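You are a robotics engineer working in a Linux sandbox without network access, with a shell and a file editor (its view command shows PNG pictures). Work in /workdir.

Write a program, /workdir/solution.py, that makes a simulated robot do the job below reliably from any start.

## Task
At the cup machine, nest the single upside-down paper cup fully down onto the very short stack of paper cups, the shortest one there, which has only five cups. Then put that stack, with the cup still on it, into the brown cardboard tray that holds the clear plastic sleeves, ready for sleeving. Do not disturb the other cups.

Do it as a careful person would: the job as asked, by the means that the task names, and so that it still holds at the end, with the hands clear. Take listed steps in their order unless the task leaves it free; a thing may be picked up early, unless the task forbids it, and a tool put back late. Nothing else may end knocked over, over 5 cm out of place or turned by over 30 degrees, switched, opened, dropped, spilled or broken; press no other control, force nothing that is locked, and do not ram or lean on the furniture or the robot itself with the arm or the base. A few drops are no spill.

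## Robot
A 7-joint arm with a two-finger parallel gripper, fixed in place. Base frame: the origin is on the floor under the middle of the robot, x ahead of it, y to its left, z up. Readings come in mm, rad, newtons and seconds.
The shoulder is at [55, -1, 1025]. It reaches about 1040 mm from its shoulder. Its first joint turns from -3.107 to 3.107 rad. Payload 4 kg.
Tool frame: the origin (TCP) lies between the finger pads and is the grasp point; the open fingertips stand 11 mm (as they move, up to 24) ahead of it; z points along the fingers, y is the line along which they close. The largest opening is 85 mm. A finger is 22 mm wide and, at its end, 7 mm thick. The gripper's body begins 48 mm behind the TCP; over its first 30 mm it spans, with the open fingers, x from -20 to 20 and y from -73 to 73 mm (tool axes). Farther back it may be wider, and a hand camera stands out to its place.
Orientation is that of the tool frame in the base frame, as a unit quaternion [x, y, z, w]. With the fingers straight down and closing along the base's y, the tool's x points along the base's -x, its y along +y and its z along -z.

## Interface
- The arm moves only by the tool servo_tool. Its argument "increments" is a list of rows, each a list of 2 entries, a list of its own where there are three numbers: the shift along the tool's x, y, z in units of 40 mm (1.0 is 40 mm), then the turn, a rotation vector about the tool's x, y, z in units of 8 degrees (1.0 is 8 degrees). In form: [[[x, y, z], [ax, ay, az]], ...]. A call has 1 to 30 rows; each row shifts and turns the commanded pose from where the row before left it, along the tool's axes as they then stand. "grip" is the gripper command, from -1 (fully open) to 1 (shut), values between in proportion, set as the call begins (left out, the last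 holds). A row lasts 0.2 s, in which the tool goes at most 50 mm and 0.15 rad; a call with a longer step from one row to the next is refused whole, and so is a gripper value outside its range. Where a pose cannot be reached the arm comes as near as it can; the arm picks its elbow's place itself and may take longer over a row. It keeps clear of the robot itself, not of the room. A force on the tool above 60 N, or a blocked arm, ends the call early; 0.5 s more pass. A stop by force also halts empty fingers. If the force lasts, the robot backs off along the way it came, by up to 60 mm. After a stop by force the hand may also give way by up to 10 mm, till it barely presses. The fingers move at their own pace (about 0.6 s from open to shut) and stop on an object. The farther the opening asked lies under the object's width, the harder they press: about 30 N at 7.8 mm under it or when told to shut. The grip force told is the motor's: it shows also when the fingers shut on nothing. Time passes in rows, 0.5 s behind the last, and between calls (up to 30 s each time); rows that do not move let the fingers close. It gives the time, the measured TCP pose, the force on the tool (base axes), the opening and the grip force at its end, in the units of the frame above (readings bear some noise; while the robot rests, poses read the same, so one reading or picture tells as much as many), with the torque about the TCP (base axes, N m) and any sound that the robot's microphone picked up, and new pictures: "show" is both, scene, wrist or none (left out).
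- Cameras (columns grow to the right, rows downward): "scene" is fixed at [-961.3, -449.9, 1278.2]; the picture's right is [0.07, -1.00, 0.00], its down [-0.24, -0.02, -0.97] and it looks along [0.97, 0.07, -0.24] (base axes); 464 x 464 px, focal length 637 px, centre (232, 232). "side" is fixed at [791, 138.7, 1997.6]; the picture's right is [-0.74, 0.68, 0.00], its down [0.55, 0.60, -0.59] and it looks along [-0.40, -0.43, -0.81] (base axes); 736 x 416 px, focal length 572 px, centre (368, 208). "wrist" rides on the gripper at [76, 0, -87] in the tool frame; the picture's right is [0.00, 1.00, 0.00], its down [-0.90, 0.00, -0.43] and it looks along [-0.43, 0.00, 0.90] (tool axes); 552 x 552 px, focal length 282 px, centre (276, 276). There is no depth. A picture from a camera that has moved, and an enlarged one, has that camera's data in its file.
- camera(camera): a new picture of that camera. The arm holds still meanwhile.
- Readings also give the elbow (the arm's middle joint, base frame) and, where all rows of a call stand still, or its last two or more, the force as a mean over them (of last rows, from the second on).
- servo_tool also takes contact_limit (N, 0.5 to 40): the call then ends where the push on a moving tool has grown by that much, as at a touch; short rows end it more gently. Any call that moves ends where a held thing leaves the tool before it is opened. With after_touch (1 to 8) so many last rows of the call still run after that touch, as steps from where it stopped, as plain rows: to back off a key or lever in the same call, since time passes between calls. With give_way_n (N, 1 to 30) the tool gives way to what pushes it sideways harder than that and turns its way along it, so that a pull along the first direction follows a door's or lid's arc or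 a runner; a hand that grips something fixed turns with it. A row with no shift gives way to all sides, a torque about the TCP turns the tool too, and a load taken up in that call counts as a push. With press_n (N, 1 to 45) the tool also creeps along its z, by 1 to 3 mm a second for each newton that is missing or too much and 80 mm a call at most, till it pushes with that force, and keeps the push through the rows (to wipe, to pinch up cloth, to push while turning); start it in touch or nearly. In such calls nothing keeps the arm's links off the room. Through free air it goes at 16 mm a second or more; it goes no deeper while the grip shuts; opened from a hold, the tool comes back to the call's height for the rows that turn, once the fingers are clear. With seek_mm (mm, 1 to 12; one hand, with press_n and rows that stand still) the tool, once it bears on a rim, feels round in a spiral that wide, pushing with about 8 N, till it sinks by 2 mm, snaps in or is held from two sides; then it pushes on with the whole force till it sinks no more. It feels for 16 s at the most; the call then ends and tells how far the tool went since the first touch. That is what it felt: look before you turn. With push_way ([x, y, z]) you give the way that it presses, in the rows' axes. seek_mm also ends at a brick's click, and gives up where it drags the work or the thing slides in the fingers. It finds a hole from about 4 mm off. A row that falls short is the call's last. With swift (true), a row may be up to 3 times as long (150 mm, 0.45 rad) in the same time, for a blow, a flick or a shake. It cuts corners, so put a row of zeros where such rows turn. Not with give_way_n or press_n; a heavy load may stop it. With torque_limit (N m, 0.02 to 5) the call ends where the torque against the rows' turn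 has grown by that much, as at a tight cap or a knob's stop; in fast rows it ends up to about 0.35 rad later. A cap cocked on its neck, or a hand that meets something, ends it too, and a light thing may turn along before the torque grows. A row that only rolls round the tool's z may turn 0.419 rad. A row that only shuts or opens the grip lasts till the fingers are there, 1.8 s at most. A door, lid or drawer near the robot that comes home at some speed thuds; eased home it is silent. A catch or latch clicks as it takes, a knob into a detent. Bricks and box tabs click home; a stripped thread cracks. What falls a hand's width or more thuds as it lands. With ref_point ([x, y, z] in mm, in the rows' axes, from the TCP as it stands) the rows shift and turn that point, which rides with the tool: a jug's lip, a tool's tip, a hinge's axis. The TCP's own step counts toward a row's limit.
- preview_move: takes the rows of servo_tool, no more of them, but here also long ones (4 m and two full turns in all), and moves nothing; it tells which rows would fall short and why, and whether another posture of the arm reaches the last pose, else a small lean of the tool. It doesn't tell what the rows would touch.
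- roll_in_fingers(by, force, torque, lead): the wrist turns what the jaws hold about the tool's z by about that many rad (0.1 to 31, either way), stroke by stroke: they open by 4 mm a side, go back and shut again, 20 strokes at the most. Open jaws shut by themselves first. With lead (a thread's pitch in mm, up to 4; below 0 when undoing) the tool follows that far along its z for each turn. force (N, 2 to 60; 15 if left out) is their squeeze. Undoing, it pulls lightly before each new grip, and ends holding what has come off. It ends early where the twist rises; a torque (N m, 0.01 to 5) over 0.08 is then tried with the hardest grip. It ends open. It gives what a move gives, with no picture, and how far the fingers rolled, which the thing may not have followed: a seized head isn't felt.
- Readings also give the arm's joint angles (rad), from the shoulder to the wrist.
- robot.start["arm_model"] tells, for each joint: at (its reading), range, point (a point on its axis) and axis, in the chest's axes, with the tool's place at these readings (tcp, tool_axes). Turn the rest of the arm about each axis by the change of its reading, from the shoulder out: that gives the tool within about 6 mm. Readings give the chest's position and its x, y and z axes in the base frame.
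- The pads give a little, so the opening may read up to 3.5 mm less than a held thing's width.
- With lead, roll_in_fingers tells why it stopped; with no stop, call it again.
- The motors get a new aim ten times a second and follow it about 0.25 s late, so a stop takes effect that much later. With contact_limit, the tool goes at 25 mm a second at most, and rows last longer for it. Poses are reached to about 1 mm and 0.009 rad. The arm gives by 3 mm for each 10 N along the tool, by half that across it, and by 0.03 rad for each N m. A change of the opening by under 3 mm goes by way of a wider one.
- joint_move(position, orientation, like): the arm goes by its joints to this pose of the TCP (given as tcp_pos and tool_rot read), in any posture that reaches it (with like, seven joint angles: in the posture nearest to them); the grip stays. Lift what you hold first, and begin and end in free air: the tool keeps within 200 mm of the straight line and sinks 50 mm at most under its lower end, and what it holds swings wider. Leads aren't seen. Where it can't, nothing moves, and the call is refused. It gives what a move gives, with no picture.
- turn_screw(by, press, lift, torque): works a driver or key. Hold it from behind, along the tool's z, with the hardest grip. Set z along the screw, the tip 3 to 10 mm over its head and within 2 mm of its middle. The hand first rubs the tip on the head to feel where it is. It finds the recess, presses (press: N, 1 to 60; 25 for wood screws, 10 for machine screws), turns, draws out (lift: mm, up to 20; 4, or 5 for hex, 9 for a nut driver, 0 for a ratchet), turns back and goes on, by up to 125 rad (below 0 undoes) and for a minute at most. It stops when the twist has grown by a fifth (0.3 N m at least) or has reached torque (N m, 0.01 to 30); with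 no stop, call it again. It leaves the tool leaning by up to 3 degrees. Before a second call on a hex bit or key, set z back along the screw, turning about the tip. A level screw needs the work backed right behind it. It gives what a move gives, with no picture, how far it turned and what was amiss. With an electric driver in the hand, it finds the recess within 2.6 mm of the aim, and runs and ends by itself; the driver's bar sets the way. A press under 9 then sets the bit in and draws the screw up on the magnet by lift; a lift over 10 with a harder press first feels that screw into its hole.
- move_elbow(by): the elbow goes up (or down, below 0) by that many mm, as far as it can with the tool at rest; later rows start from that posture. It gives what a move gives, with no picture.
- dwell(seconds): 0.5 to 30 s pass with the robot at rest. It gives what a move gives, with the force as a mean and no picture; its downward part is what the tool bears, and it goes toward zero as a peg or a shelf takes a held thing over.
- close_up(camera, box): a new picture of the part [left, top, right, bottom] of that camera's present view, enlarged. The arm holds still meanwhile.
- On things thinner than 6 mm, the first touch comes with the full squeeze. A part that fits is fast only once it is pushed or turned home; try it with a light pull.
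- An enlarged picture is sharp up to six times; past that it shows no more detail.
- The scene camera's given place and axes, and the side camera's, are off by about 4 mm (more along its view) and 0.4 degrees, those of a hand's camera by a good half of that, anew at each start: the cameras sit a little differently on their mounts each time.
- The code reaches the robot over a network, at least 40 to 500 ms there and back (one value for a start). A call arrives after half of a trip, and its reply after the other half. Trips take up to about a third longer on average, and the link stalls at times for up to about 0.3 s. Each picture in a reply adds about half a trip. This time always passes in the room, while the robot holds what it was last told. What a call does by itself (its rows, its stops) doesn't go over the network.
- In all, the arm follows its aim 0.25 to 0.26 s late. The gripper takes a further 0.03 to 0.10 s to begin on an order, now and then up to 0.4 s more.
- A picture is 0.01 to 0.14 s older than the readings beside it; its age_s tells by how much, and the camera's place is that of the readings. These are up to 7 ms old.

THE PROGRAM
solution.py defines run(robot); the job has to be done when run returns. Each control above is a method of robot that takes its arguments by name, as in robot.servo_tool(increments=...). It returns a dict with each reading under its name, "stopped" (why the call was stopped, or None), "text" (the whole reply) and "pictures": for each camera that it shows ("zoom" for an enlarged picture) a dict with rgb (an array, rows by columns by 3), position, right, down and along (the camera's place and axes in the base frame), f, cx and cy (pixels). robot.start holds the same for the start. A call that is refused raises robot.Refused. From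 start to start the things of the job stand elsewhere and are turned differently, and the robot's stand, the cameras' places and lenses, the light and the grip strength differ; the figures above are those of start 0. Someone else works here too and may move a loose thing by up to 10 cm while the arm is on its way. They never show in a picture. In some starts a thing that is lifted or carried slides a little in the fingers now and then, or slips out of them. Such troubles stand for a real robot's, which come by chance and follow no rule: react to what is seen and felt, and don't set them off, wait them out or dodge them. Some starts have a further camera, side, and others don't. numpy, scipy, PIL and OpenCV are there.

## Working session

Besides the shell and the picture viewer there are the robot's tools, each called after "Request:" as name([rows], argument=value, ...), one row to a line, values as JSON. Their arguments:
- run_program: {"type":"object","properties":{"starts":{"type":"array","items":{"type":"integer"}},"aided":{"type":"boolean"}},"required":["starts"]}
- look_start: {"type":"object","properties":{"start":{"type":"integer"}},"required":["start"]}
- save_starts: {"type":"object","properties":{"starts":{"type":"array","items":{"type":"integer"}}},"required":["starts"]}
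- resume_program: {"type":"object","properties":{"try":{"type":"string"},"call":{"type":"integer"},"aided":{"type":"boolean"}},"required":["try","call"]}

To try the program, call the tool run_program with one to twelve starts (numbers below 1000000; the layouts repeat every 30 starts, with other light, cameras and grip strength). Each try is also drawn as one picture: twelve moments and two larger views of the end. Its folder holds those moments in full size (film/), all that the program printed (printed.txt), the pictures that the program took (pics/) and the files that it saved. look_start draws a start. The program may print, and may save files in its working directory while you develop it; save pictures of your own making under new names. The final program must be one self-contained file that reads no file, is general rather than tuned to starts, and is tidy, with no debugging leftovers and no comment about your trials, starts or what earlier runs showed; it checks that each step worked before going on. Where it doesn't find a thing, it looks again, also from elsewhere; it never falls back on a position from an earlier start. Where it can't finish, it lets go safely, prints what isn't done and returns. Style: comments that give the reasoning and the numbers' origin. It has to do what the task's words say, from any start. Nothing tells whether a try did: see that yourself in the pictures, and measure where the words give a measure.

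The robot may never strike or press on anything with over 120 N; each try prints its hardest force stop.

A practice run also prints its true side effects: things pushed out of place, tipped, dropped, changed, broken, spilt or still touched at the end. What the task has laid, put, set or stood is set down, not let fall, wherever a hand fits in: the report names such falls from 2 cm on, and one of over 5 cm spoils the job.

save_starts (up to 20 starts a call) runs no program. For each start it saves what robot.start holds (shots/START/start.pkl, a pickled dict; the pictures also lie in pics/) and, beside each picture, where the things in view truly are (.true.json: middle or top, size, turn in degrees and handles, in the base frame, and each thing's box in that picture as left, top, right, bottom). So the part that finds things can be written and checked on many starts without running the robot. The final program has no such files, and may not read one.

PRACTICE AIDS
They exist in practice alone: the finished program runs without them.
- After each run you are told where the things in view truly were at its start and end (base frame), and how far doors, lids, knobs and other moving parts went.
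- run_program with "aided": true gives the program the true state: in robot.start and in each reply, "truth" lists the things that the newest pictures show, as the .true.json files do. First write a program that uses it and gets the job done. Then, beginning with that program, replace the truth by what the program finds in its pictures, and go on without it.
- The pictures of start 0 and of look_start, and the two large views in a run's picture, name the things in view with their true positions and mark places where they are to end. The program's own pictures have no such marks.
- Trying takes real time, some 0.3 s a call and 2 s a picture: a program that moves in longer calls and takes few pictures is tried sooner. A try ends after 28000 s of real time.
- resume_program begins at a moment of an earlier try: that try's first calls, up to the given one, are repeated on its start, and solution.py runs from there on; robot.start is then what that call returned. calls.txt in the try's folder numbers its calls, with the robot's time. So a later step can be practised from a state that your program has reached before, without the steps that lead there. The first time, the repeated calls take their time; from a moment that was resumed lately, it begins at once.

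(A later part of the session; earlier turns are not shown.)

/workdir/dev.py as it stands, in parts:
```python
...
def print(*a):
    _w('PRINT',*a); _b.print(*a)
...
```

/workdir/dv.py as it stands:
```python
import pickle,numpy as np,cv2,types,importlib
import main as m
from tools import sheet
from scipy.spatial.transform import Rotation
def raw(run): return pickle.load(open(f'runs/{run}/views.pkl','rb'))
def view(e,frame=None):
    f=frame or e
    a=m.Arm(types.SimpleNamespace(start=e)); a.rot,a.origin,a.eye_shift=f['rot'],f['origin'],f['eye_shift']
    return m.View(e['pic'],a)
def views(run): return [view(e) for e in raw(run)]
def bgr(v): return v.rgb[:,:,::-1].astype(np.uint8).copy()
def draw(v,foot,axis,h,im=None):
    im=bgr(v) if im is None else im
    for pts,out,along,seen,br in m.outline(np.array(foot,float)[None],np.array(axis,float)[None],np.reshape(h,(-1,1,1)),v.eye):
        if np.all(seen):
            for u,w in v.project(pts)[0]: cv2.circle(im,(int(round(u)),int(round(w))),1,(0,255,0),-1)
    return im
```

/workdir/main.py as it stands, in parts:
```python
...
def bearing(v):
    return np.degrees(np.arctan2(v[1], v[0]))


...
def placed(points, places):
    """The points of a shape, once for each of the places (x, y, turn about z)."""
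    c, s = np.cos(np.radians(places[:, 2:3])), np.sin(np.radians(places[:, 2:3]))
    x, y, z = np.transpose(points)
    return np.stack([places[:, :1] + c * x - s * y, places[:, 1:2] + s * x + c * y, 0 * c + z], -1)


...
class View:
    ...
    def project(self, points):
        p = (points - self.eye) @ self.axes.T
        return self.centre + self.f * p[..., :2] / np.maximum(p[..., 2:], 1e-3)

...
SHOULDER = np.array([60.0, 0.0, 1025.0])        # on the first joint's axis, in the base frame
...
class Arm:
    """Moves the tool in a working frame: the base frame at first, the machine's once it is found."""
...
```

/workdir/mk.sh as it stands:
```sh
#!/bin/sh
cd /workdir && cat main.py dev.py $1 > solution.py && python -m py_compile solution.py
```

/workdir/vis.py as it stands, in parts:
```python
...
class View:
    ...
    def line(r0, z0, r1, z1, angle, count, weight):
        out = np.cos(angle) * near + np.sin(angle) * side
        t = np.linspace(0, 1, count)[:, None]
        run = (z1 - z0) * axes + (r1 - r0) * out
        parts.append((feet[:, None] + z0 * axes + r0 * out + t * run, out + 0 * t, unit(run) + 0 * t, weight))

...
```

Request:
run_program(starts=[38,40,43,44,45,46,47,48,49,50,51,54], aided=true)

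```text
start 38: the program ran to its end; ended at 148 s after 72 calls; force stops 0; side effects: none; picture: runs/015_start38/film.png
truly, at the start (base frame, mm): paper cup stack middle [524.0, -401.0, 970.0], turned -141.0 degrees; cardboard tray middle [93.0, -648.0, 784.0], turned -135.0 degrees; top cup middle [288.0, -389.0, 876.0], turned -105.0 degrees; top cup middle [301.0, -507.0, 918.0], turned -80.0 degrees; top cup middle [301.0, -446.0, 880.0], turned -135.0 degrees; top cup middle [324.0, -349.0, 872.0], turned 61.0 degrees; top cup middle [224.0, -470.0, 859.0], turned 134.0 degrees; top cup middle [363.0, -524.0, 939.0], turned 15.0 degrees; top cup middle [206.0, -518.0, 859.0], turned 174.0 degrees; top cup middle [343.0, -476.0, 880.0], turned 135.0 degrees; paper cup stack middle [289.0, -388.0, 823.0], turned -105.0 degrees; paper cup stack middle [301.0, -508.0, 865.0], turned -80.0 degrees; top cup middle [271.0, -637.0, 968.0], turned 119.0 degrees; top cup middle [410.0, -546.0, 977.0], turned -168.0 degrees; paper cup stack middle [224.0, -470.0, 815.0], turned 134.0 degrees; paper cup stack middle [326.0, -349.0, 821.0], turned 61.0 degrees
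truly, at the end (base frame, mm): paper cup stack middle [106.0, -671.0, 797.0], turned -132.0 degrees; cardboard tray middle [93.0, -648.0, 784.0], turned -135.0 degrees; main switch middle [-103.0, -745.0, 1310.0], turned to 90.0 degrees (shut 0.0, open 90.0); cup shell stack middle [240.0, -746.0, 1180.0], turned -135.0 degrees; top cup middle [271.0, -637.0, 968.0], turned 119.0 degrees; top cup middle [206.0, -518.0, 859.0], turned 174.0 degrees; green start button middle [-151.0, -799.0, 1310.0], slid to -0.0 (shut 0.0, open 4.0); top cup middle [224.0, -470.0, 859.0], turned 134.0 degrees; paper cup stack middle [271.0, -637.0, 916.0], turned 119.0 degrees; top cup middle [301.0, -507.0, 918.0], turned -80.0 degrees; top cup middle [318.0, -659.0, 989.0], turned 88.0 degrees; top cup middle [106.0, -671.0, 812.0], turned 57.0 degrees; paper cup stack middle [205.0, -518.0, 815.0], turned 174.0 degrees; paper cup stack middle [318.0, -659.0, 937.0], turned 88.0 degrees; paper cup stack middle [211.0, -611.0, 821.0], turned -57.0 degrees; paper cup stack middle [224.0, -470.0, 815.0], turned 134.0 degrees
truly, parts that move: deck stop button slides from 0 (shut) to 3 (open) mm: -0 at the start, -0 to -0 on the way, -0 at the end; deck start button slides from 0 (shut) to 3 (open) mm: -0 at the start, -0 to -0 on the way, -0 at the end; main switch turns from 0 (shut) to 90 (open) degrees: 90 at the start, 90 to 90 on the way, 90 at the end; green start button slides from 0 (shut) to 4 (open) mm: -0 at the start, -0 to -0 on the way, -0 at the end
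Done: the cup is nested on the short stack, and the stack stands in the tray.

start 40: the program ran to its end; ended at 162 s after 73 calls; force stops 0; side effects: none; picture: runs/015_start40/film.png
truly, at the start (base frame, mm): paper cup stack middle [660.0, 81.0, 970.0], turned -162.0 degrees; cardboard tray middle [524.0, -392.0, 784.0], turned -90.0 degrees; top cup middle [563.0, 390.0, 947.0], turned 130.0 degrees; top cup middle [476.0, -18.0, 872.0], turned 106.0 degrees; top cup middle [478.0, -72.0, 876.0], turned -60.0 degrees; paper cup stack middle [563.0, 390.0, 895.0], turned 130.0 degrees; top cup middle [510.0, 503.0, 956.0], turned -61.0 degrees
truly, at the end (base frame, mm): paper cup stack middle [537.0, -403.0, 797.0], turned -159.0 degrees; cardboard tray middle [524.0, -392.0, 784.0], turned -90.0 degrees; main switch middle [454.0, -600.0, 1310.0], turned to 90.0 degrees (shut 0.0, open 90.0); cup shell stack middle [697.0, -358.0, 1180.0], turned -90.0 degrees; top cup middle [642.0, -259.0, 968.0], turned 164.0 degrees; heater switch middle [454.0, -600.0, 1395.0], turned to 0.0 degrees (shut 0.0, open 60.0); top cup middle [512.0, -221.0, 859.0], turned -141.0 degrees; top cup middle [491.0, -174.0, 859.0], turned 179.0 degrees; paper cup stack middle [642.0, -259.0, 916.0], turned 164.0 degrees; top cup middle [571.0, -146.0, 918.0], turned -35.0 degrees; top cup middle [691.0, -241.0, 989.0], turned 133.0 degrees; top cup middle [537.0, -403.0, 812.0], turned 100.0 degrees; paper cup stack middle [512.0, -222.0, 815.0], turned -141.0 degrees; paper cup stack middle [691.0, -241.0, 937.0], turned 133.0 degrees; paper cup stack middle [582.0, -283.0, 821.0], turned -12.0 degrees; paper cup stack middle [490.0, -174.0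, 815.0], turned 179.0 degrees
truly, parts that move: deck start button slides from 0 (shut) to 3 (open) mm: -0 at the start, -0 to -0 on the way, -0 at the end; deck stop button slides from 0 (shut) to 3 (open) mm: -0 at the start, -0 to -0 on the way, -0 at the end; main switch turns from 0 (shut) to 90 (open) degrees: 90 at the start, 90 to 90 on the way, 90 at the end; heater switch turns from 0 (shut) to 60 (open) degrees: 0 at the start, 0 to 0 on the way, 0 at the end; red stop button slides from 0 (shut) to 4 (open) mm: -0 at the start, -0 to -0 on the way, -0 at the end
Done: the cup is nested on the short stack, and the stack stands in the tray.

start 43: the program ran to its end; ended at 142 s after 74 calls; force stops 0; side effects: none; picture: runs/015_start43/film.png
truly, at the start (base frame, mm): paper cup stack middle [524.0, -419.0, 970.0], turned 19.0 degrees; cardboard tray middle [93.0, -648.0, 784.0], turned -135.0 degrees; top cup middle [324.0, -349.0, 872.0], turned 61.0 degrees; top cup middle [288.0, -389.0, 876.0], turned -105.0 degrees; paper cup stack middle [326.0, -349.0, 821.0], turned 61.0 degrees; top cup middle [674.0, -122.0, 947.0], turned 85.0 degrees; top cup middle [301.0, -446.0, 880.0], turned -135.0 degrees; paper cup stack middle [289.0, -388.0, 823.0], turned -105.0 degrees; top cup middle [343.0, -476.0, 880.0], turned 135.0 degrees; top cup middle [301.0, -507.0, 918.0], turned -80.0 degrees; top cup middle [363.0, -524.0, 939.0], turned 15.0 degrees; deck start button middle [544.0, -469.0, 955.0], slid to -0.0 (shut 0.0, open 3.0); top cup middle [467.0, -254.0, 775.0], turned -135.0 degrees; top cup middle [410.0, -546.0, 977.0], turned -168.0 degrees; paper cup stack middle [674.0, -122.0, 895.0], turned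 85.0 degrees
truly, at the end (base frame, mm): paper cup stack middle [94.0, -663.0, 797.0], turned 34.0 degrees; cardboard tray middle [93.0, -648.0, 784.0], turned -135.0 degrees; main switch middle [-103.0, -745.0, 1310.0], turned to 90.0 degrees (shut 0.0, open 90.0); cup shell stack middle [240.0, -746.0, 1180.0], turned -135.0 degrees; top cup middle [271.0, -637.0, 968.0], turned 119.0 degrees; heater switch middle [-103.0, -746.0, 1395.0], turned to 0.0 degrees (shut 0.0, open 60.0); top cup middle [206.0, -518.0, 859.0], turned 174.0 degrees; green start button middle [-151.0, -799.0, 1310.0], slid to -0.0 (shut 0.0, open 4.0); top cup middle [224.0, -470.0, 859.0], turned 134.0 degrees; paper cup stack middle [271.0, -637.0, 916.0], turned 119.0 degrees; top cup middle [318.0, -659.0, 989.0], turned 88.0 degrees; top cup middle [301.0, -507.0, 918.0], turned -80.0 degrees; top cup middle [94.0, -663.0, 812.0], turned 75.0 degrees; paper cup stack middle [205.0, -518.0, 815.0], turned 174.0 degrees; paper cup stack middle [318.0, -659.0, 937.0], turned 88.0 degrees; paper cup stack middle [211.0, -611.0, 821.0], turned -57.0 degrees
truly, parts that move: deck start button slides from 0 (shut) to 3 (open) mm: -0 at the start, -0 to -0 on the way, -0 at the end; deck stop button slides from 0 (shut) to 3 (open) mm: -0 at the start, -0 to -0 on the way, -0 at the end; main switch turns from 0 (shut) to 90 (open) degrees: 90 at the start, 90 to 90 on the way, 90 at the end; heater switch turns from 0 (shut) to 60 (open) degrees: 0 at the start, 0 to 0 on the way, 0 at the end; green start button slides from 0 (shut) to 4 (open) mm: -0 at the start, -0 to -0 on the way, -0 at the end; red stop button slides from 0 (shut) to 4 (open) mm: -0 at the start, -0 to -0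 on the way, -0 at the end; speed dial turns from 0 (shut) to 180 (open) degrees: 90 at the start, 90 to 90 on the way, 90 at the end
Done: the cup is nested on the short stack, and the stack stands in the tray.

start 44: the program ran to its end; ended at 224 s after 110 calls; force stops 0; side effects: none; picture: runs/015_start44/film.png
truly, at the start (base frame, mm): paper cup stack middle [465.0, -446.0, 970.0], turned -130.0 degrees; cardboard tray middle [58.0, -683.0, 784.0], turned -135.0 degrees; top cup middle [189.0, -505.0, 859.0], turned 134.0 degrees; top cup middle [171.0, -554.0, 859.0], turned 174.0 degrees; top cup middle [252.0, -424.0, 876.0], turned -105.0 degrees
truly, at the end (base frame, mm): paper cup stack middle [58.0, -698.0, 797.0], turned -119.0 degrees; cardboard tray middle [55.0, -681.0, 784.0], turned -135.0 degrees; cup shell stack middle [204.0, -781.0, 1180.0], turned -135.0 degrees; top cup middle [236.0, -672.0, 968.0], turned 119.0 degrees; top cup middle [283.0, -694.0, 989.0], turned 88.0 degrees; top cup middle [171.0, -554.0, 859.0], turned 174.0 degrees; paper cup stack middle [235.0, -672.0, 916.0], turned 119.0 degrees; top cup middle [58.0, -697.0, 812.0], turned 76.0 degrees; top cup middle [265.0, -543.0, 918.0], turned -80.0 degrees; top cup middle [189.0, -505.0, 859.0], turned 134.0 degrees; paper cup stack middle [283.0, -694.0, 937.0], turned 88.0 degrees; paper cup stack middle [176.0, -647.0, 821.0], turned -57.0 degrees; paper cup stack middle [170.0, -554.0, 815.0], turned 174.0 degrees; paper cup stack middle [198.0, -600.0, 819.0], turned 55.0 degrees; paper cup stack middle [265.0, -544.0, 865.0], turned -80.0 degrees; top cup middle [327.0, -559.0, 939.0], turned 15.0 degrees
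truly, parts that move: deck stop button slides from 0 (shut) to 3 (open) mm: -0 at the start, -0 to -0 on the way, -0 at the end; deck start button slides from 0 (shut) to 3 (open) mm: -0 at the start, -0 to -0 on the way, -0 at the end
Setback: nothing was felt under the cups
Done: the cup is nested on the short stack, and the stack stands in the tray.

start 45: the program ran to its end; ended at 141 s after 71 calls; force stops 0; side effects: none; picture: runs/015_start45/film.png
truly, at the start (base frame, mm): paper cup stack middle [553.0, -359.0, 970.0], turned 27.0 degrees; cardboard tray middle [128.0, -612.0, 784.0], turned -135.0 degrees; top cup middle [359.0, -314.0, 872.0], turned 61.0 degrees; top cup middle [323.0, -353.0, 876.0], turned -105.0 degrees; top cup middle [709.0, -87.0, 947.0], turned 85.0 degrees; paper cup stack middle [361.0, -314.0, 821.0], turned 61.0 degrees; top cup middle [336.0, -410.0, 880.0], turned -135.0 degrees; paper cup stack middle [325.0, -353.0, 823.0], turned -105.0 degrees; paper cup stack middle [710.0, -87.0, 895.0], turned 85.0 degrees; top cup middle [502.0, -219.0, 775.0], turned -135.0 degrees
truly, at the end (base frame, mm): paper cup stack middle [130.0, -624.0, 797.0], turned 36.0 degrees; cardboard tray middle [128.0, -612.0, 784.0], turned -135.0 degrees; main switch middle [-68.0, -710.0, 1310.0], turned to 90.0 degrees (shut 0.0, open 90.0); cup shell stack middle [275.0, -711.0, 1180.0], turned -135.0 degrees; top cup middle [306.0, -601.0, 968.0], turned 119.0 degrees; top cup middle [242.0, -483.0, 859.0], turned 174.0 degrees; top cup middle [259.0, -435.0, 859.0], turned 134.0 degrees; paper cup stack middle [306.0, -601.0, 916.0], turned 119.0 degrees; top cup middle [354.0, -623.0, 989.0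], turned 88.0 degrees; top cup middle [336.0, -472.0, 918.0], turned -80.0 degrees; top cup middle [130.0, -625.0, 812.0], turned 55.0 degrees; paper cup stack middle [241.0, -483.0, 815.0], turned 174.0 degrees; paper cup stack middle [354.0, -623.0, 937.0], turned 88.0 degrees; paper cup stack middle [247.0, -576.0, 821.0], turned -57.0 degrees; paper cup stack middle [259.0, -434.0, 815.0], turned 134.0 degrees; paper cup stack middle [269.0, -529.0, 819.0], turned 55.0 degrees
truly, parts that move: deck start button slides from 0 (shut) to 3 (open) mm: -0 at the start, -0 to -0 on the way, -0 at the end; deck stop button slides from 0 (shut) to 3 (open) mm: -0 at the start, -0 to -0 on the way, -0 at the end; main switch turns from 0 (shut) to 90 (open) degrees: 90 at the start, 90 to 90 on the way, 90 at the end
Done: the cup is nested on the short stack, and the stack stands in the tray.

start 46: the program ran to its end; ended at 264 s after 149 calls; force stops 0; side effects: none; picture: runs/015_start46/film.png
truly, at the start (base frame, mm): paper cup stack middle [669.0, 18.0, 970.0], turned 72.0 degrees; cardboard tray middle [524.0, -442.0, 784.0], turned -90.0 degrees; top cup middle [476.0, -68.0, 872.0], turned 106.0 degrees; top cup middle [478.0, -122.0, 876.0], turned -60.0 degrees; top cup middle [528.0, -153.0, 880.0], turned -90.0 degrees; paper cup stack middle [477.0, -66.0, 821.0], turned 106.0 degrees; top cup middle [571.0, -196.0, 918.0], turned -35.0 degrees; paper cup stack middle [479.0, -120.0, 823.0], turned -60.0 degrees; top cup middle [627.0, -164.0, 939.0], turned 60.0 degrees; top cup middle [579.0, -144.0, 880.0], turned 180.0 degrees; top cup middle [491.0, -224.0, 859.0], turned 179.0 degrees; top cup middle [676.0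, -146.0, 977.0], turned -123.0 degrees; paper cup stack middle [529.0, -152.0, 825.0], turned -90.0 degrees; paper cup stack middle [572.0, -197.0, 865.0], turned -35.0 degrees; paper cup stack middle [627.0, -165.0, 886.0], turned 60.0 degrees; paper cup stack middle [676.0, -146.0, 924.0], turned -123.0 degrees
truly, at the end (base frame, mm): paper cup stack middle [526.0, 204.0, 785.0], turned 129.0 degrees; cardboard tray middle [524.0, -442.0, 784.0], turned -90.0 degrees; cup shell stack middle [697.0, -408.0, 1180.0], turned -90.0 degrees; main switch middle [454.0, -650.0, 1310.0], turned to 90.0 degrees (shut 0.0, open 90.0); top cup middle [642.0, -309.0, 968.0], turned 164.0 degrees; top cup middle [512.0, -271.0, 859.0], turned -141.0 degrees; top cup middle [571.0, -196.0, 918.0], turned -35.0 degrees; top cup middle [491.0, -224.0, 859.0], turned 179.0 degrees; top cup middle [691.0, -291.0, 989.0], turned 133.0 degrees; paper cup stack middle [642.0, -309.0, 916.0], turned 164.0 degrees; heater switch middle [454.0, -650.0, 1395.0], turned to 0.0 degrees (shut 0.0, open 60.0); paper cup stack middle [512.0, -272.0, 815.0], turned -141.0 degrees; paper cup stack middle [691.0, -291.0, 937.0], turned 133.0 degrees; green start button middle [458.0, -722.0, 1310.0], slid to -0.0 (shut 0.0, open 4.0); top cup middle [528.0, -153.0, 880.0], turned -90.0 degrees; top cup middle [627.0, -164.0, 939.0], turned 60.0 degrees
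truly, parts that move: deck start button slides from 0 (shut) to 3 (open) mm: -0 at the start, -0 to -0 on the way, -0 at the end; deck stop button slides from 0 (shut) to 3 (open) mm: -0 at the start, -0 to -0 on the way, -0 at the end; main switch turns from 0 (shut) to 90 (open) degrees: 90 at the start, 90 to 90 on the way, 90 at the end; heater switch turns from 0 (shut) to 60 (open) degrees: 0 at the start, 0 to 0 on the way, 0 at the end; green start button slides from 0 (shut) to 4 (open) mm: -0 at the start, -0 to -0 on the way, -0 at the end; red stop button slides from 0 (shut) to 4 (open) mm: -0 at the start, -0 to -0 on the way, -0 at the end; mould carousel turns from 0 (shut) to 360 (open) degrees: 0 at the start, 0 to 0 on the way, 0 at the end
Setback: no room for the hand in the tray
Setback: the arm fell short
Setback: the arm fell short
Setback: the arm fell short
Setback: the arm fell short
Setback: the arm fell short
Setback: the arm fell short
Setback: the arm fell short
Not done: the stack is not in the tray (too many setbacks).

start 47: the program ran to its end; ended at 157 s after 75 calls; force stops 0; side effects: none; picture: runs/015_start47/film.png
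truly, at the start (base frame, mm): paper cup stack middle [657.0, 67.0, 970.0], turned -162.0 degrees; cardboard tray middle [524.0, -392.0, 784.0], turned -90.0 degrees; top cup middle [563.0, 390.0, 947.0], turned 130.0 degrees; paper cup stack middle [563.0, 390.0, 895.0], turned 130.0 degrees; top cup middle [510.0, 503.0, 956.0], turned -61.0 degrees; top cup middle [385.0, 495.0, 876.0], turned -115.0 degrees; paper cup stack middle [510.0, 503.0, 903.0], turned -61.0 degrees; top cup middle [280.0, 485.0, 876.0], turned 111.0 degrees; top cup middle [476.0, -18.0, 872.0], turned 106.0 degrees; top cup middle [510.0, 150.0, 775.0], turned -90.0 degrees; paper cup stack middle [563.0, 390.0, 809.0], turned 130.0 degrees; counted cup stack middle [385.0, 495.0, 823.0], turned -115.0 degrees; counted cup stack middle [280.0, 485.0, 823.0], turned 111.0 degrees; top cup middle [180.0, 480.0, 876.0], turned -90.0 degrees; paper cup stack middle [477.0, -16.0, 821.0], turned 106.0 degrees; deck stop button middle [717.0, 79.0, 955.0], slid to -0.0 (shut 0.0, open 3.0)
truly, at the end (base frame, mm): paper cup stack middle [538.0, -400.0, 797.0], turned -152.0 degrees; cardboard tray middle [524.0, -392.0, 784.0], turned -90.0 degrees; cup shell stack middle [697.0, -358.0, 1180.0], turned -90.0 degrees; top cup middle [642.0, -259.0, 968.0], turned 164.0 degrees; top cup middle [512.0, -221.0, 859.0], turned -141.0 degrees; top cup middle [491.0, -174.0, 859.0], turned 179.0 degrees; paper cup stack middle [642.0, -259.0, 916.0], turned 164.0 degrees; top cup middle [571.0, -146.0, 918.0], turned -35.0 degrees; top cup middle [691.0, -241.0, 989.0], turned 133.0 degrees; top cup middle [538.0, -400.0, 811.0], turned 125.0 degrees; paper cup stack middle [512.0, -222.0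, 815.0], turned -141.0 degrees; paper cup stack middle [691.0, -241.0, 937.0], turned 133.0 degrees; paper cup stack middle [582.0, -283.0, 821.0], turned -12.0 degrees; paper cup stack middle [490.0, -174.0, 815.0], turned 179.0 degrees; paper cup stack middle [564.0, -234.0, 819.0], turned 100.0 degrees; top cup middle [528.0, -103.0, 880.0], turned -90.0 degrees
truly, parts that move: deck stop button slides from 0 (shut) to 3 (open) mm: -0 at the start, -0 to -0 on the way, -0 at the end; deck start button slides from 0 (shut) to 3 (open) mm: -0 at the start, -0 to -0 on the way, -0 at the end
Done: the cup is nested on the short stack, and the stack stands in the tray.

start 48: the program ran to its end; ended at 138 s after 67 calls; force stops 0; side effects: none; picture: runs/015_start48/film.png
truly, at the start (base frame, mm): paper cup stack middle [669.0, 20.0, 970.0], turned 72.0 degrees; cardboard tray middle [524.0, -442.0, 784.0], turned -90.0 degrees; top cup middle [476.0, -68.0, 872.0], turned 106.0 degrees; top cup middle [478.0, -122.0, 876.0], turned -60.0 degrees; top cup middle [528.0, -153.0, 880.0], turned -90.0 degrees; top cup middle [627.0, -164.0, 939.0], turned 60.0 degrees; top cup middle [571.0, -196.0, 918.0], turned -35.0 degrees; top cup middle [676.0, -146.0, 977.0], turned -123.0 degrees; top cup middle [579.0, -144.0, 880.0], turned 180.0 degrees; paper cup stack middle [477.0, -66.0, 821.0], turned 106.0 degrees; paper cup stack middle [479.0, -120.0, 823.0], turned -60.0 degrees; paper cup stack middle [676.0, -146.0, 924.0], turned -123.0 degrees; paper cup stack middle [627.0, -165.0, 886.0], turned 60.0 degrees; deck start button middle [717.0, 3.0, 955.0], slid to -0.0 (shut 0.0, open 3.0); deck stop button middle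 [717.0, 29.0, 955.0], slid to -0.0 (shut 0.0, open 3.0); paper cup stack middle [572.0, -197.0, 865.0], turned -35.0 degrees
truly, at the end (base frame, mm): paper cup stack middle [534.0, -455.0, 797.0], turned 80.0 degrees; cardboard tray middle [522.0, -443.0, 784.0], turned -90.0 degrees; cup shell stack middle [697.0, -408.0, 1180.0], turned -90.0 degrees; top cup middle [642.0, -309.0, 968.0], turned 164.0 degrees; top cup middle [512.0, -271.0, 859.0], turned -141.0 degrees; paper cup stack middle [642.0, -309.0, 916.0], turned 164.0 degrees; top cup middle [491.0, -224.0, 859.0], turned 179.0 degrees; top cup middle [691.0, -291.0, 989.0], turned 133.0 degrees; top cup middle [571.0, -196.0, 918.0], turned -35.0 degrees; top cup middle [534.0, -455.0, 812.0], turned 103.0 degrees; paper cup stack middle [512.0, -272.0, 815.0], turned -141.0 degrees; paper cup stack middle [691.0, -291.0, 937.0], turned 133.0 degrees; paper cup stack middle [582.0, -333.0, 821.0], turned -12.0 degrees; paper cup stack middle [564.0, -284.0, 819.0], turned 100.0 degrees; paper cup stack middle [490.0, -224.0, 815.0], turned 179.0 degrees; top cup middle [528.0, -153.0, 880.0], turned -90.0 degrees
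truly, parts that move: deck start button slides from 0 (shut) to 3 (open) mm: -0 at the start, -0 to -0 on the way, -0 at the end; deck stop button slides from 0 (shut) to 3 (open) mm: -0 at the start, -0 to -0 on the way, -0 at the end
Done: the cup is nested on the short stack, and the stack stands in the tray.

start 49: the program ran to its end; ended at 157 s after 73 calls; force stops 0; side effects: none; picture: runs/015_start49/film.png
truly, at the start (base frame, mm): paper cup stack middle [460.0, 568.0, 970.0], turned -109.0 degrees; cardboard tray middle [683.0, 129.0, 784.0], turned -45.0 degrees; top cup middle [-110.0, 576.0, 876.0], turned 156.0 degrees; top cup middle [158.0, 709.0, 947.0], turned 175.0 degrees; top cup middle [-43.0, 658.0, 876.0], turned -70.0 degrees; counted cup stack middle [-110.0, 576.0, 823.0], turned 156.0 degrees; counted cup stack middle [-177.0, 502.0, 823.0], turned -45.0 degrees; top cup middle [385.0, 360.0, 872.0], turned 151.0 degrees; top cup middle [40.0, 752.0, 956.0], turned -16.0 degrees; paper cup stack middle [158.0, 710.0, 895.0], turned 175.0 degrees; counted cup stack middle [-43.0, 658.0, 823.0], turned -70.0 degrees
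truly, at the end (base frame, mm): paper cup stack middle [699.0, 133.0, 797.0], turned -101.0 degrees; cardboard tray middle [683.0, 129.0, 784.0], turned -45.0 degrees; main switch middle [781.0, -68.0, 1310.0], turned to 90.0 degrees (shut 0.0, open 90.0); cup shell stack middle [781.0, 275.0, 1180.0], turned -45.0 degrees; top cup middle [672.0, 307.0, 968.0], turned -151.0 degrees; heater switch middle [781.0, -67.0, 1395.0], turned to 0.0 degrees (shut 0.0, open 60.0); top cup middle [553.0, 242.0, 859.0], turned -96.0 degrees; green start button middle [835.0, -115.0, 1310.0], slid to -0.0 (shut 0.0, open 4.0); paper cup stack middle [672.0, 306.0, 916.0], turned -151.0 degrees; top cup middle [505.0, 259.0, 859.0], turned -136.0 degrees; top cup middle [694.0, 354.0, 989.0], turned 178.0 degrees; top cup middle [543.0, 336.0, 918.0], turned 10.0 degrees; top cup middle [699.0, 133.0, 812.0], turned 129.0 degrees; paper cup stack middle [554.0, 241.0, 815.0], turned -96.0 degrees; paper cup stack middle [694.0, 354.0, 937.0], turned 178.0 degrees; paper cup stack middle [647.0, 247.0, 821.0], turned 33.0 degrees
truly, parts that move: main switch turns from 0 (shut) to 90 (open) degrees: 90 at the start, 90 to 90 on the way, 90 at the end; heater switch turns from 0 (shut) to 60 (open) degrees: 0 at the start, 0 to 0 on the way, 0 at the end; green start button slides from 0 (shut) to 4 (open) mm: -0 at the start, -0 to -0 on the way, -0 at the end; deck start button slides from 0 (shut) to 3 (open) mm: -0 at the start, -0 to -0 on the way, -0 at the end; deck stop button slides from 0 (shut) to 3 (open) mm: -0 at the start, -0 to -0 on the way, -0 at the end; red stop button slides from 0 (shut) to 4 (open) mm: -0 at the start, -0 to -0 on the way, -0 at the end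; speed dial turns from 0 (shut) to 180 (open) degrees: 90 at the start, 90 to 90 on the way, 90 at the end
Done: the cup is nested on the short stack, and the stack stands in the tray.

start 50: the program ran to its end; ended at 146 s after 78 calls; force stops 0; side effects: none; picture: runs/015_start50/film.png
truly, at the start (base frame, mm): paper cup stack middle [471.0, -417.0, 970.0], turned 117.0 degrees; cardboard tray middle [22.0, -648.0, 784.0], turned -135.0 degrees; top cup middle [217.0, -389.0, 876.0], turned -105.0 degrees; top cup middle [253.0, -349.0, 872.0], turned 61.0 degrees; top cup middle [230.0, -507.0, 918.0], turned -80.0 degrees; top cup middle [230.0, -446.0, 880.0], turned -135.0 degrees; top cup middle [292.0, -524.0, 939.0], turned 15.0 degrees; top cup middle [339.0, -546.0, 977.0], turned -168.0 degrees; top cup middle [273.0, -476.0, 880.0], turned 135.0 degrees; top cup middle [153.0, -470.0, 859.0], turned 134.0 degrees; paper cup stack middle [219.0, -388.0, 823.0], turned -105.0 degrees; paper cup stack middle [230.0, -508.0, 865.0], turned -80.0 degrees; paper cup stack middle [255.0, -349.0, 821.0], turned 61.0 degrees; paper cup stack middle [292.0, -525.0, 886.0], turned 15.0 degrees; paper cup stack middle [231.0, -445.0, 825.0], turned -135.0 degrees; top cup middle [344.0, -597.0, 993.0], turned 92.0 degrees
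truly, at the end (base frame, mm): paper cup stack middle [29.0, -669.0, 797.0], turned 127.0 degrees; cardboard tray middle [22.0, -647.0, 784.0], turned -135.0 degrees; cup shell stack middle [169.0, -746.0, 1180.0], turned -135.0 degrees; top cup middle [200.0, -637.0, 968.0], turned 119.0 degrees; top cup middle [136.0, -518.0, 859.0], turned 174.0 degrees; paper cup stack middle [200.0, -637.0, 916.0], turned 119.0 degrees; top cup middle [153.0, -470.0, 859.0], turned 134.0 degrees; top cup middle [248.0, -659.0, 989.0], turned 88.0 degrees; top cup middle [230.0, -507.0, 918.0], turned -80.0 degrees; top cup middle [29.0, -669.0, 812.0], turned 65.0 degrees; paper cup stack middle [135.0, -518.0, 815.0], turned 174.0 degrees; paper cup stack middle [248.0, -659.0, 937.0], turned 88.0 degrees; paper cup stack middle [141.0, -611.0, 821.0], turned -57.0 degrees; paper cup stack middle [163.0, -564.0, 819.0], turned 55.0 degrees; paper cup stack middle [153.0, -470.0, 815.0], turned 134.0 degrees; top cup middle [230.0, -446.0, 880.0], turned -135.0 degrees
truly, parts that move: deck start button slides from 0 (shut) to 3 (open) mm: -0 at the start, -0 to -0 on the way, -0 at the end; deck stop button slides from 0 (shut) to 3 (open) mm: -0 at the start, -0 to -0 on the way, -0 at the end
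Done: the cup is nested on the short stack, and the stack stands in the tray.

start 51: the program ran to its end; ended at 152 s after 77 calls; force stops 0; side effects: none; picture: runs/015_start51/film.png
truly, at the start (base frame, mm): paper cup stack middle [481.0, -430.0, 970.0], turned -98.0 degrees; cardboard tray middle [58.0, -683.0, 784.0], turned -135.0 degrees; top cup middle [289.0, -385.0, 872.0], turned 61.0 degrees; top cup middle [252.0, -424.0, 876.0], turned -105.0 degrees; top cup middle [265.0, -481.0, 880.0], turned -135.0 degrees; paper cup stack middle [291.0, -384.0, 821.0], turned 61.0 degrees; paper cup stack middle [254.0, -424.0, 823.0], turned -105.0 degrees; top cup middle [265.0, -543.0, 918.0], turned -80.0 degrees; top cup middle [308.0, -511.0, 880.0], turned 135.0 degrees; top cup middle [327.0, -559.0, 939.0], turned 15.0 degrees; top cup middle [189.0, -505.0, 859.0], turned 134.0 degrees; paper cup stack middle [267.0, -481.0, 825.0], turned -135.0 degrees; top cup middle [375.0, -581.0, 977.0], turned -168.0 degrees; paper cup stack middle [265.0, -544.0, 865.0], turned -80.0 degrees; paper cup stack middle [328.0, -560.0, 886.0], turned 15.0 degrees; paper cup stack middle [189.0, -505.0, 815.0], turned 134.0 degrees
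truly, at the end (base frame, mm): paper cup stack middle [60.0, -700.0, 797.0], turned -86.0 degrees; cardboard tray middle [58.0, -683.0, 784.0], turned -135.0 degrees; main switch middle [-139.0, -781.0, 1310.0], turned to 90.0 degrees (shut 0.0, open 90.0); cup shell stack middle [205.0, -781.0, 1180.0], turned -135.0 degrees; top cup middle [236.0, -672.0, 968.0], turned 119.0 degrees; heater switch middle [-138.0, -781.0, 1395.0], turned to 0.0 degrees (shut 0.0, open 60.0); top cup middle [171.0, -554.0, 859.0], turned 174.0 degrees; green start button middle [-186.0, -835.0, 1310.0], slid to -0.0 (shut 0.0, open 4.0); top cup middle [189.0, -505.0, 859.0], turned 134.0 degrees; paper cup stack middle [236.0, -672.0, 916.0], turned 119.0 degrees; top cup middle [283.0, -694.0, 989.0], turned 88.0 degrees; top cup middle [265.0, -543.0, 918.0], turned -80.0 degrees; top cup middle [60.0, -700.0, 812.0], turned 60.0 degrees; paper cup stack middle [170.0, -554.0, 815.0], turned 174.0 degrees; paper cup stack middle [283.0, -694.0, 937.0], turned 88.0 degrees; paper cup stack middle [176.0, -647.0, 821.0], turned -57.0 degrees
truly, parts that move: deck start button slides from 0 (shut) to 3 (open) mm: -0 at the start, -0 to -0 on the way, -0 at the end; deck stop button slides from 0 (shut) to 3 (open) mm: -0 at the start, -0 to -0 on the way, -0 at the end; main switch turns from 0 (shut) to 90 (open) degrees: 90 at the start, 90 to 90 on the way, 90 at the end; heater switch turns from 0 (shut) to 60 (open) degrees: 0 at the start, 0 to 0 on the way, 0 at the end; green start button slides from 0 (shut) to 4 (open) mm: -0 at the start, -0 to -0 on the way, -0 at the end; red stop button slides from 0 (shut) to 4 (open) mm: -0 at the start, -0 to -0 on the way,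 -0 at the end
Done: the cup is nested on the short stack, and the stack stands in the tray.

start 54: the program ran to its end; ended at 151 s after 70 calls; force stops 0; side effects: none; picture: runs/015_start54/film.png
truly, at the start (base frame, mm): paper cup stack middle [514.0, -330.0, 970.0], turned 64.0 degrees; cardboard tray middle [93.0, -577.0, 784.0], turned -135.0 degrees; top cup middle [324.0, -279.0, 872.0], turned 61.0 degrees; top cup middle [288.0, -318.0, 876.0], turned -105.0 degrees; top cup middle [301.0, -375.0, 880.0], turned -135.0 degrees; top cup middle [363.0, -453.0, 939.0], turned 15.0 degrees; top cup middle [301.0, -437.0, 918.0], turned -80.0 degrees; top cup middle [410.0, -475.0, 977.0], turned -168.0 degrees; top cup middle [343.0, -405.0, 880.0], turned 135.0 degrees; paper cup stack middle [326.0, -278.0, 821.0], turned 61.0 degrees; paper cup stack middle [289.0, -318.0, 823.0], turned -105.0 degrees; top cup middle [415.0, -526.0, 993.0], turned 92.0 degrees; paper cup stack middle [410.0, -475.0, 924.0], turned -168.0 degrees; deck start button middle [544.0, -399.0, 955.0], slid to -0.0 (shut 0.0, open 3.0); top cup middle [224.0, -399.0, 859.0], turned 134.0 degrees; paper cup stack middle [363.0, -454.0, 886.0], turned 15.0 degrees
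truly, at the end (base frame, mm): paper cup stack middle [95.0, -594.0, 797.0], turned 77.0 degrees; cardboard tray middle [93.0, -577.0, 784.0], turned -135.0 degrees; cup shell stack middle [240.0, -675.0, 1180.0], turned -135.0 degrees; top cup middle [271.0, -566.0, 968.0], turned 119.0 degrees; top cup middle [206.0, -447.0, 859.0], turned 174.0 degrees; top cup middle [224.0, -399.0, 859.0], turned 134.0 degrees; paper cup stack middle [271.0, -566.0, 916.0], turned 119.0 degrees; top cup middle [301.0, -437.0, 918.0], turned -80.0 degrees; top cup middle [318.0, -588.0, 989.0], turned 88.0 degrees; top cup middle [95.0, -595.0, 812.0], turned 58.0 degrees; paper cup stack middle [205.0, -448.0, 815.0], turned 174.0 degrees; paper cup stack middle [318.0, -588.0, 937.0], turned 88.0 degrees; paper cup stack middle [211.0, -541.0, 821.0], turned -57.0 degrees; paper cup stack middle [224.0, -399.0, 815.0], turned 134.0 degrees; paper cup stack middle [233.0, -493.0, 819.0], turned 55.0 degrees; top cup middle [301.0, -375.0, 880.0], turned -135.0 degrees
truly, parts that move: deck start button slides from 0 (shut) to 3 (open) mm: -0 at the start, -0 to -0 on the way, -0 at the end; deck stop button slides from 0 (shut) to 3 (open) mm: -0 at the start, -0 to -0 on the way, -0 at the end
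Done: the cup is nested on the short stack, and the stack stands in the tray.
```

```bash
cd /workdir; echo "### 44"; sed -n '/== nest/,/Setback/p' runs/015_start44/log.txt | cut -c1-140 | tail -12; echo "### 46"; sed -n '/== deliver/,/fell short/p' runs/015_start46/log.txt | cut -c1-140 | grep -v "look\b.*t-30\|t-30" | head -60; grep -h "^FRAME" runs/015_start46/log.txt
```

```text
### 44
   move [19.4 85.2 974.9] az180 t-45 op 50.1 21.6 T 108.3  
   move [-16.2 86.6 1008.0] az180 t-45 op 50.1 22.2 T 109.4  
   move [-92.0 -395.4 944.9] az190 t-45 op 50.1 21.6 T 114.6  
   look [-91.8 -395.3 944.9] az190 t-45 op 50.1 21.6 T 115.5  #16 | st [-80.7 -394.8 953.0] t1 | cup [-80.7 -394.8 967.0] t1
    fit_outline ([-18.8 -1.4 25.4 -48.8],0.64) 0.2s
    find_tray ([-101.4 -394.4 1.0],0.34) 0.3s
   move [-93.8 -399.2 828.0] az190 t-49 op 50.1 22.0 T 117.8  
== lower [-88.4 -395.1 761.0] _ 3
   move [-94.5 -400.0 789.5] az190 t-49 op 50.1 21.3 T 120.1  
   look [-94.7 -400.1 789.4] az190 t-49 op 50.1 21.8 T 121.0  #17 | st [-84.3 -399.7 797.0] t4 | cup [-85.0 -399.0 812.0] t4
    fit_outline ([-22.0 -1.7 29.8 -47.0],0.53) 0.3s
PRINT Setback: nothing was felt under the cups
### 46
== deliver
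== pick stack (Hold([-14.8 0.0 24.7],-45,75.00,50),Hold([11.3 0.0 31.0],20,75.00,50))
   grip [27.6 65.9 1070.7] az85 t16 op 60.1 0.1 T 87.7  
   move [-27.9 85.5 1011.4] az180 t-45 op 60.1 0.1 T 93.3  
   look [-27.6 85.6 1011.8] az180 t-45 op 60.1 0.0 T 94.1  #13 | st [28.0 84.0 970.0] t0 | cup [28.0 84.0 985.0] t0
    fit_outline ([28.0 84.0 938.0],0.69) 0.0s
   move [-7.2 84.7 994.0] az180 t-45 op 60.1 0.0 T 95.2  
   move [-10.4 84.5 994.1] az180 t-45 op 60.1 0.0 T 96.0  
   move [20.1 82.6 963.5] az180 t-45 op 60.1 0.0 T 98.4  
   move [20.3 83.9 963.6] az180 t-45 op 60.1 0.0 T 99.2  
   grip [19.9 84.4 963.5] az180 t-45 op 49.9 25.5 T 100.6  
   move [20.5 85.1 976.6] az180 t-45 op 49.9 25.1 T 101.9  
   move [-13.7 85.3 1012.7] az180 t-45 op 49.9 12.2 T 102.9  
   move [-89.5 -397.8 941.4] az190 t-45 op 49.9 24.7 T 108.2  
   look [-89.6 -397.8 941.5] az190 t-45 op 49.9 24.6 T 109.0  #14 | st [-79.0 -397.0 948.0] t5 | cup [-77.0 -397.0 963.0] t5
    fit_outline ([-11.3 0.9 25.0 -48.1],0.69) 0.3s
    find_tray ([-33.2 -394.1 1.5],0.29) 0.3s
   move [-33.7 -394.9 937.5] az190 t-48 op 49.9 24.4 T 111.0  
   look [-33.9 -395.2 937.8] az190 t-48 op 49.9 24.1 T 111.8  #15 | st [-23.0 -394.0 945.0] t2 | cup [-23.0 -394.0 960.0] t2
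    fit_outline ([-11.4 0.8 24.9 -48.2],0.70) 0.2s
    find_tray ([32.8 -379.1 12.0],0.19) 0.3s
PRINT Setback: no room for the hand in the tray
== free_hand
   move [-33.9 -395.2 937.7] az190 t-48 op 49.9 25.2 T 113.3  
   move [-33.5 -394.4 955.9] az190 t-48 op 49.9 25.0 T 114.1  
== set_aside
   move [-96.8 251.4 807.4] az240 t-48 op 49.9 24.9 T 122.6  
   look [-96.8 251.3 807.5] az240 t-48 op 49.9 24.8 T 123.4  #16 | st [-93.0 260.0 814.0] t4 | cup [-92.0 261.0 829.0] t4
    fit_outline ([-13.5 0.3 24.2 -52.0],0.71) 0.2s
== lower [-91.4 258.6 748.9] _ 3
   move [-99.4 251.1 778.4] az240 t-51 op 49.9 24.8 T 126.0 stopped in row 8: the force on the tool changed by as much as was aske 
   look [-99.4 250.8 778.4] az240 t-51 op 49.9 25.2 T 126.8  #17 | st [-95.0 259.0 786.0] t1 | cup [-95.0 259.0 800.0] t1
    fit_outline ([-13.8 0.7 24.0 -52.1],0.74) 0.2s
   grip [-99.4 250.8 778.3] az240 t-51 op 60.0 0.0 T 128.3  
   move [-125.6 202.8 821.4] az240 t-51 op 60.0 0.1 T 131.7  
== survey [-30.0 25.0 0.0]
   grip [-126.1 203.6 821.3] az240 t-51 op 85.1 0.1 T 132.9  
PRINT Setback: the arm fell short
FRAME [620.2 -55.9 0.0] 0.13 [1.4 1.0 -0.8]
```

```bash
cd /workdir && sed -n '/== set_aside/,$p' runs/015_start46/log.txt | cut -c1-100 | sed -n 10,40p; echo; grep "move" runs/015_start44/log.txt | cut -c1-60 | head -32; python - <<'E'
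import dv,main as m,numpy as np,cv2
V=dv.views('015_start46')
ims=[]
for i in (9,14,15):
    v=V[i]; im=dv.bgr(v)
    for a,b,_ in m.TRAY_RIM+m.TRAY_PILE:
        p=v.project(m.placed([a,b],np.array([[-94,-396,0.5]]))[0]); cv2.line(im,tuple(map(int,p[0])),tuple(map(int,p[1])),(0,255,0),1)
    ims.append(im)
cv2.imwrite('pics/a.png',np.hstack(ims))
E
```

```text
   move [-125.6 202.8 821.4] az240 t-51 op 60.0 0.1 T 131.7  
== survey [-30.0 25.0 0.0]
   grip [-126.1 203.6 821.3] az240 t-51 op 85.1 0.1 T 132.9  
   move [-190.9 358.0 1166.8] az180 t-30 op 85.1 0.0 T 137.8  
   look [-190.7 358.0 1166.7] az180 t-30 op 85.1 0.0 T 138.6  #18 | st [-95.0 259.0 785.0] t0 | cup 
   move [-152.3 153.1 1166.2] az180 t-30 op 85.1 0.1 T 140.7  
   look [-152.3 152.8 1166.4] az180 t-30 op 85.1 0.1 T 141.5  #19 | st [-95.0 259.0 785.0] t0 | cup 
   move [-231.2 -34.4 1164.6] az180 t-30 op 85.1 0.1 T 143.9  
   look [-231.0 -34.2 1164.7] az180 t-30 op 85.1 0.0 T 144.7  #20 | st [-95.0 259.0 785.0] t0
   move [-167.9 -195.9 1166.2] az180 t-30 op 85.1 0.1 T 146.6  
   look [-167.9 -195.9 1166.1] az180 t-30 op 85.1 0.0 T 147.4  #21 | st [-95.0 259.0 785.0] t0
   move [-225.6 -315.9 1165.8] az180 t-30 op 85.1 0.2 T 149.2  
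PRINT Setback: the arm fell short
== free_hand
   move [-225.5 -316.0 1166.9] az180 t-30 op 85.1 0.1 T 150.1  
   grip [-225.5 -316.0 1166.7] az180 t-30 op 85.1 0.1 T 151.1  
== survey [-0.0 0.0 0.0]
   grip [-225.5 -316.0 1166.7] az180 t-30 op 85.1 0.0 T 152.1  
   move [-159.6 329.9 1166.6] az180 t-30 op 85.1 0.0 T 156.9  
   look [-159.8 329.7 1166.7] az180 t-30 op 85.1 0.1 T 157.7  #22 | st [-95.0 259.0 785.0] t0 | cup 
   move [-119.9 129.3 1166.5] az180 t-30 op 85.1 0.1 T 159.8  
   look [-119.9 129.3 1166.9] az180 t-30 op 85.1 0.0 T 160.6  #23 | st [-95.0 259.0 785.0] t0
   move [-202.7 -60.4 1166.8] az180 t-30 op 85.1 0.1 T 162.7  
   look [-202.4 -60.0 1166.9] az180 t-30 op 85.1 0.0 T 163.5  #24 | st [-95.0 259.0 785.0] t0
   move [-142.6 -221.0 1166.8] az180 t-30 op 85.1 0.0 T 165.4  
   look [-142.8 -220.6 1167.0] az180 t-30 op 85.1 0.1 T 166.2  #25 | st [-95.0 259.0 785.0] t0
   move [-187.1 -314.0 1168.5] az180 t-30 op 85.1 0.0 T 167.8  
PRINT Setback: the arm fell short
== free_hand
   move [-186.9 -313.5 1167.9] az180 t-30 op 85.1 0.1 T 168.6  
   grip [-186.9 -313.6 1167.7] az180 t-30 op 85.1 0.1 T 169.6  

   move [441.9 0.4 1199.3] az180 t-45 op 85.1 0.2 T 9.1  
   move [382.2 -197.7 1202.1] az149 t-45 op 85.1 0.0 T 12.8 
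   move [-161.8 331.7 1167.0] az180 t-30 op 85.1 0.0 T 16.3 
   move [-122.2 220.8 1167.0] az240 t-30 op 85.1 0.0 T 20.1 
   move [-121.5 168.9 1165.8] az120 t-30 op 85.1 0.0 T 25.4 
   move [-160.8 330.2 1168.7] az180 t-30 op 85.1 0.1 T 32.1 
   move [-125.0 127.2 1165.8] az180 t-30 op 85.1 0.1 T 35.1 
   move [-203.2 -59.9 1168.5] az180 t-30 op 85.1 0.0 T 38.2 
   move [-144.9 -220.9 1165.6] az180 t-30 op 85.1 0.0 T 41.2
   move [-214.0 -370.1 1165.9] az180 t-30 op 85.1 0.1 T 44.1
   move [-109.1 178.7 854.0] az260 t20 op 60.2 0.1 T 57.5  
   move [-109.1 171.5 830.2] az260 t20 op 60.1 0.1 T 59.6  
   move [-110.7 157.9 787.4] az260 t20 op 60.1 0.0 T 62.1  
   move [-110.9 155.9 847.7] az260 t20 op 45.0 27.3 T 66.2  
   move [-29.2 57.8 1058.5] az100 t20 op 45.0 27.4 T 75.4  
   move [24.9 65.8 1056.2] az100 t17 op 45.0 27.6 T 78.0  
   move [23.9 64.7 1058.1] az100 t20 op 45.0 27.0 T 80.1  
   move [23.5 65.7 1056.6] az100 t20 op 45.0 27.0 T 81.0  
   move [23.6 66.6 997.9] az100 t20 op 45.0 27.6 T 84.5 stop
   move [23.8 68.7 998.1] az100 t15 op 45.0 27.4 T 87.3 stop
   move [25.8 82.9 997.9] az100 t15 op 45.0 27.0 T 90.2  
   move [28.9 66.2 1065.2] az100 t15 op 60.5 0.1 T 93.0  
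   move [-30.3 83.7 1011.2] az180 t-45 op 60.5 0.1 T 99.5  
   move [-12.3 83.4 992.9] az180 t-45 op 60.5 0.0 T 101.6  
   move [-12.3 83.2 993.9] az180 t-45 op 60.5 0.1 T 102.5  
   move [-13.0 84.4 994.0] az180 t-45 op 60.5 0.1 T 103.5  
   move [19.7 83.8 962.8] az180 t-45 op 60.5 0.0 T 105.9  
   move [19.4 85.2 974.9] az180 t-45 op 50.1 21.6 T 108.3  
   move [-16.2 86.6 1008.0] az180 t-45 op 50.1 22.2 T 109.4 
   move [-92.0 -395.4 944.9] az190 t-45 op 50.1 21.6 T 114.6
   move [-93.8 -399.2 828.0] az190 t-49 op 50.1 22.0 T 117.8
   move [-94.5 -400.0 789.5] az190 t-49 op 50.1 21.3 T 120.1
```

View /workdir/pics/a.png

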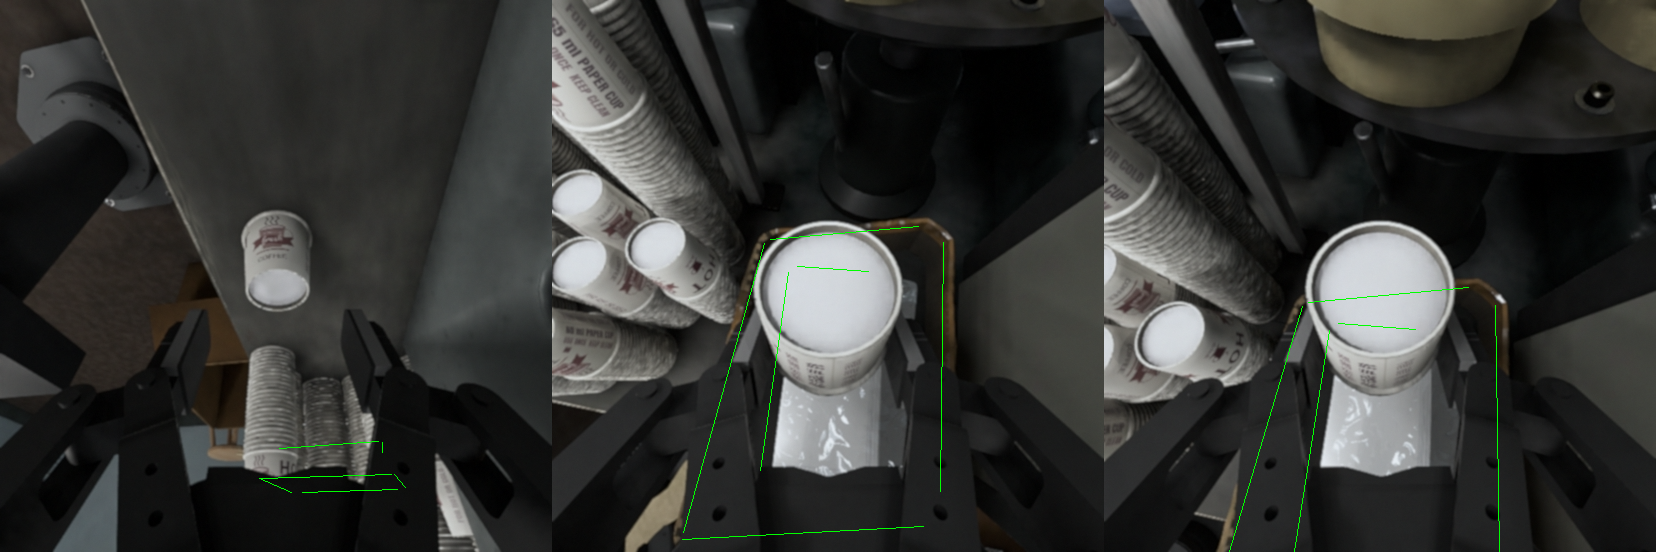

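```bash
cd /workdir && grep -nE " (108\.2|113\.3|122\.6|131\.7|137\.8|143\.9|149\.2) " runs/015_start46/calls.txt; cat > exp.py <<'E'

def run(robot):
    a=Arm(robot); _b.print(robot.start['joint angles'],robot.start['elbow'],robot.start['tcp_pos'],robot.start['text'][:300])
    p=a.pose
    for i in range(3):
        try:
            a.reply=robot.joint_move(position=p.at.tolist(),like=[np.radians(bearing(p.at-SHOULDER)),0.2,0,1.3,0,1.6,0],orientation=Rotation.from_matrix(p.axes).as_quat().tolist())
            _b.print(a.reply['joint angles'],a.reply['time'],a.reply['elbow'])
        except robot.Refused as e:
            _b.print('REF',str(e)[:300])
    a.reply=robot.move_elbow(by=100); _b.print(a.reply['joint angles'],a.reply['elbow'])
E
./mk.sh exp.py
```

```text
53:53 108.2 s servo_tool
57:57 113.3 s servo_tool
60:60 122.6 s servo_tool
65:65 131.7 s servo_tool
67:67 137.8 s servo_tool
71:71 143.9 s servo_tool
75:75 149.2 s servo_tool
```

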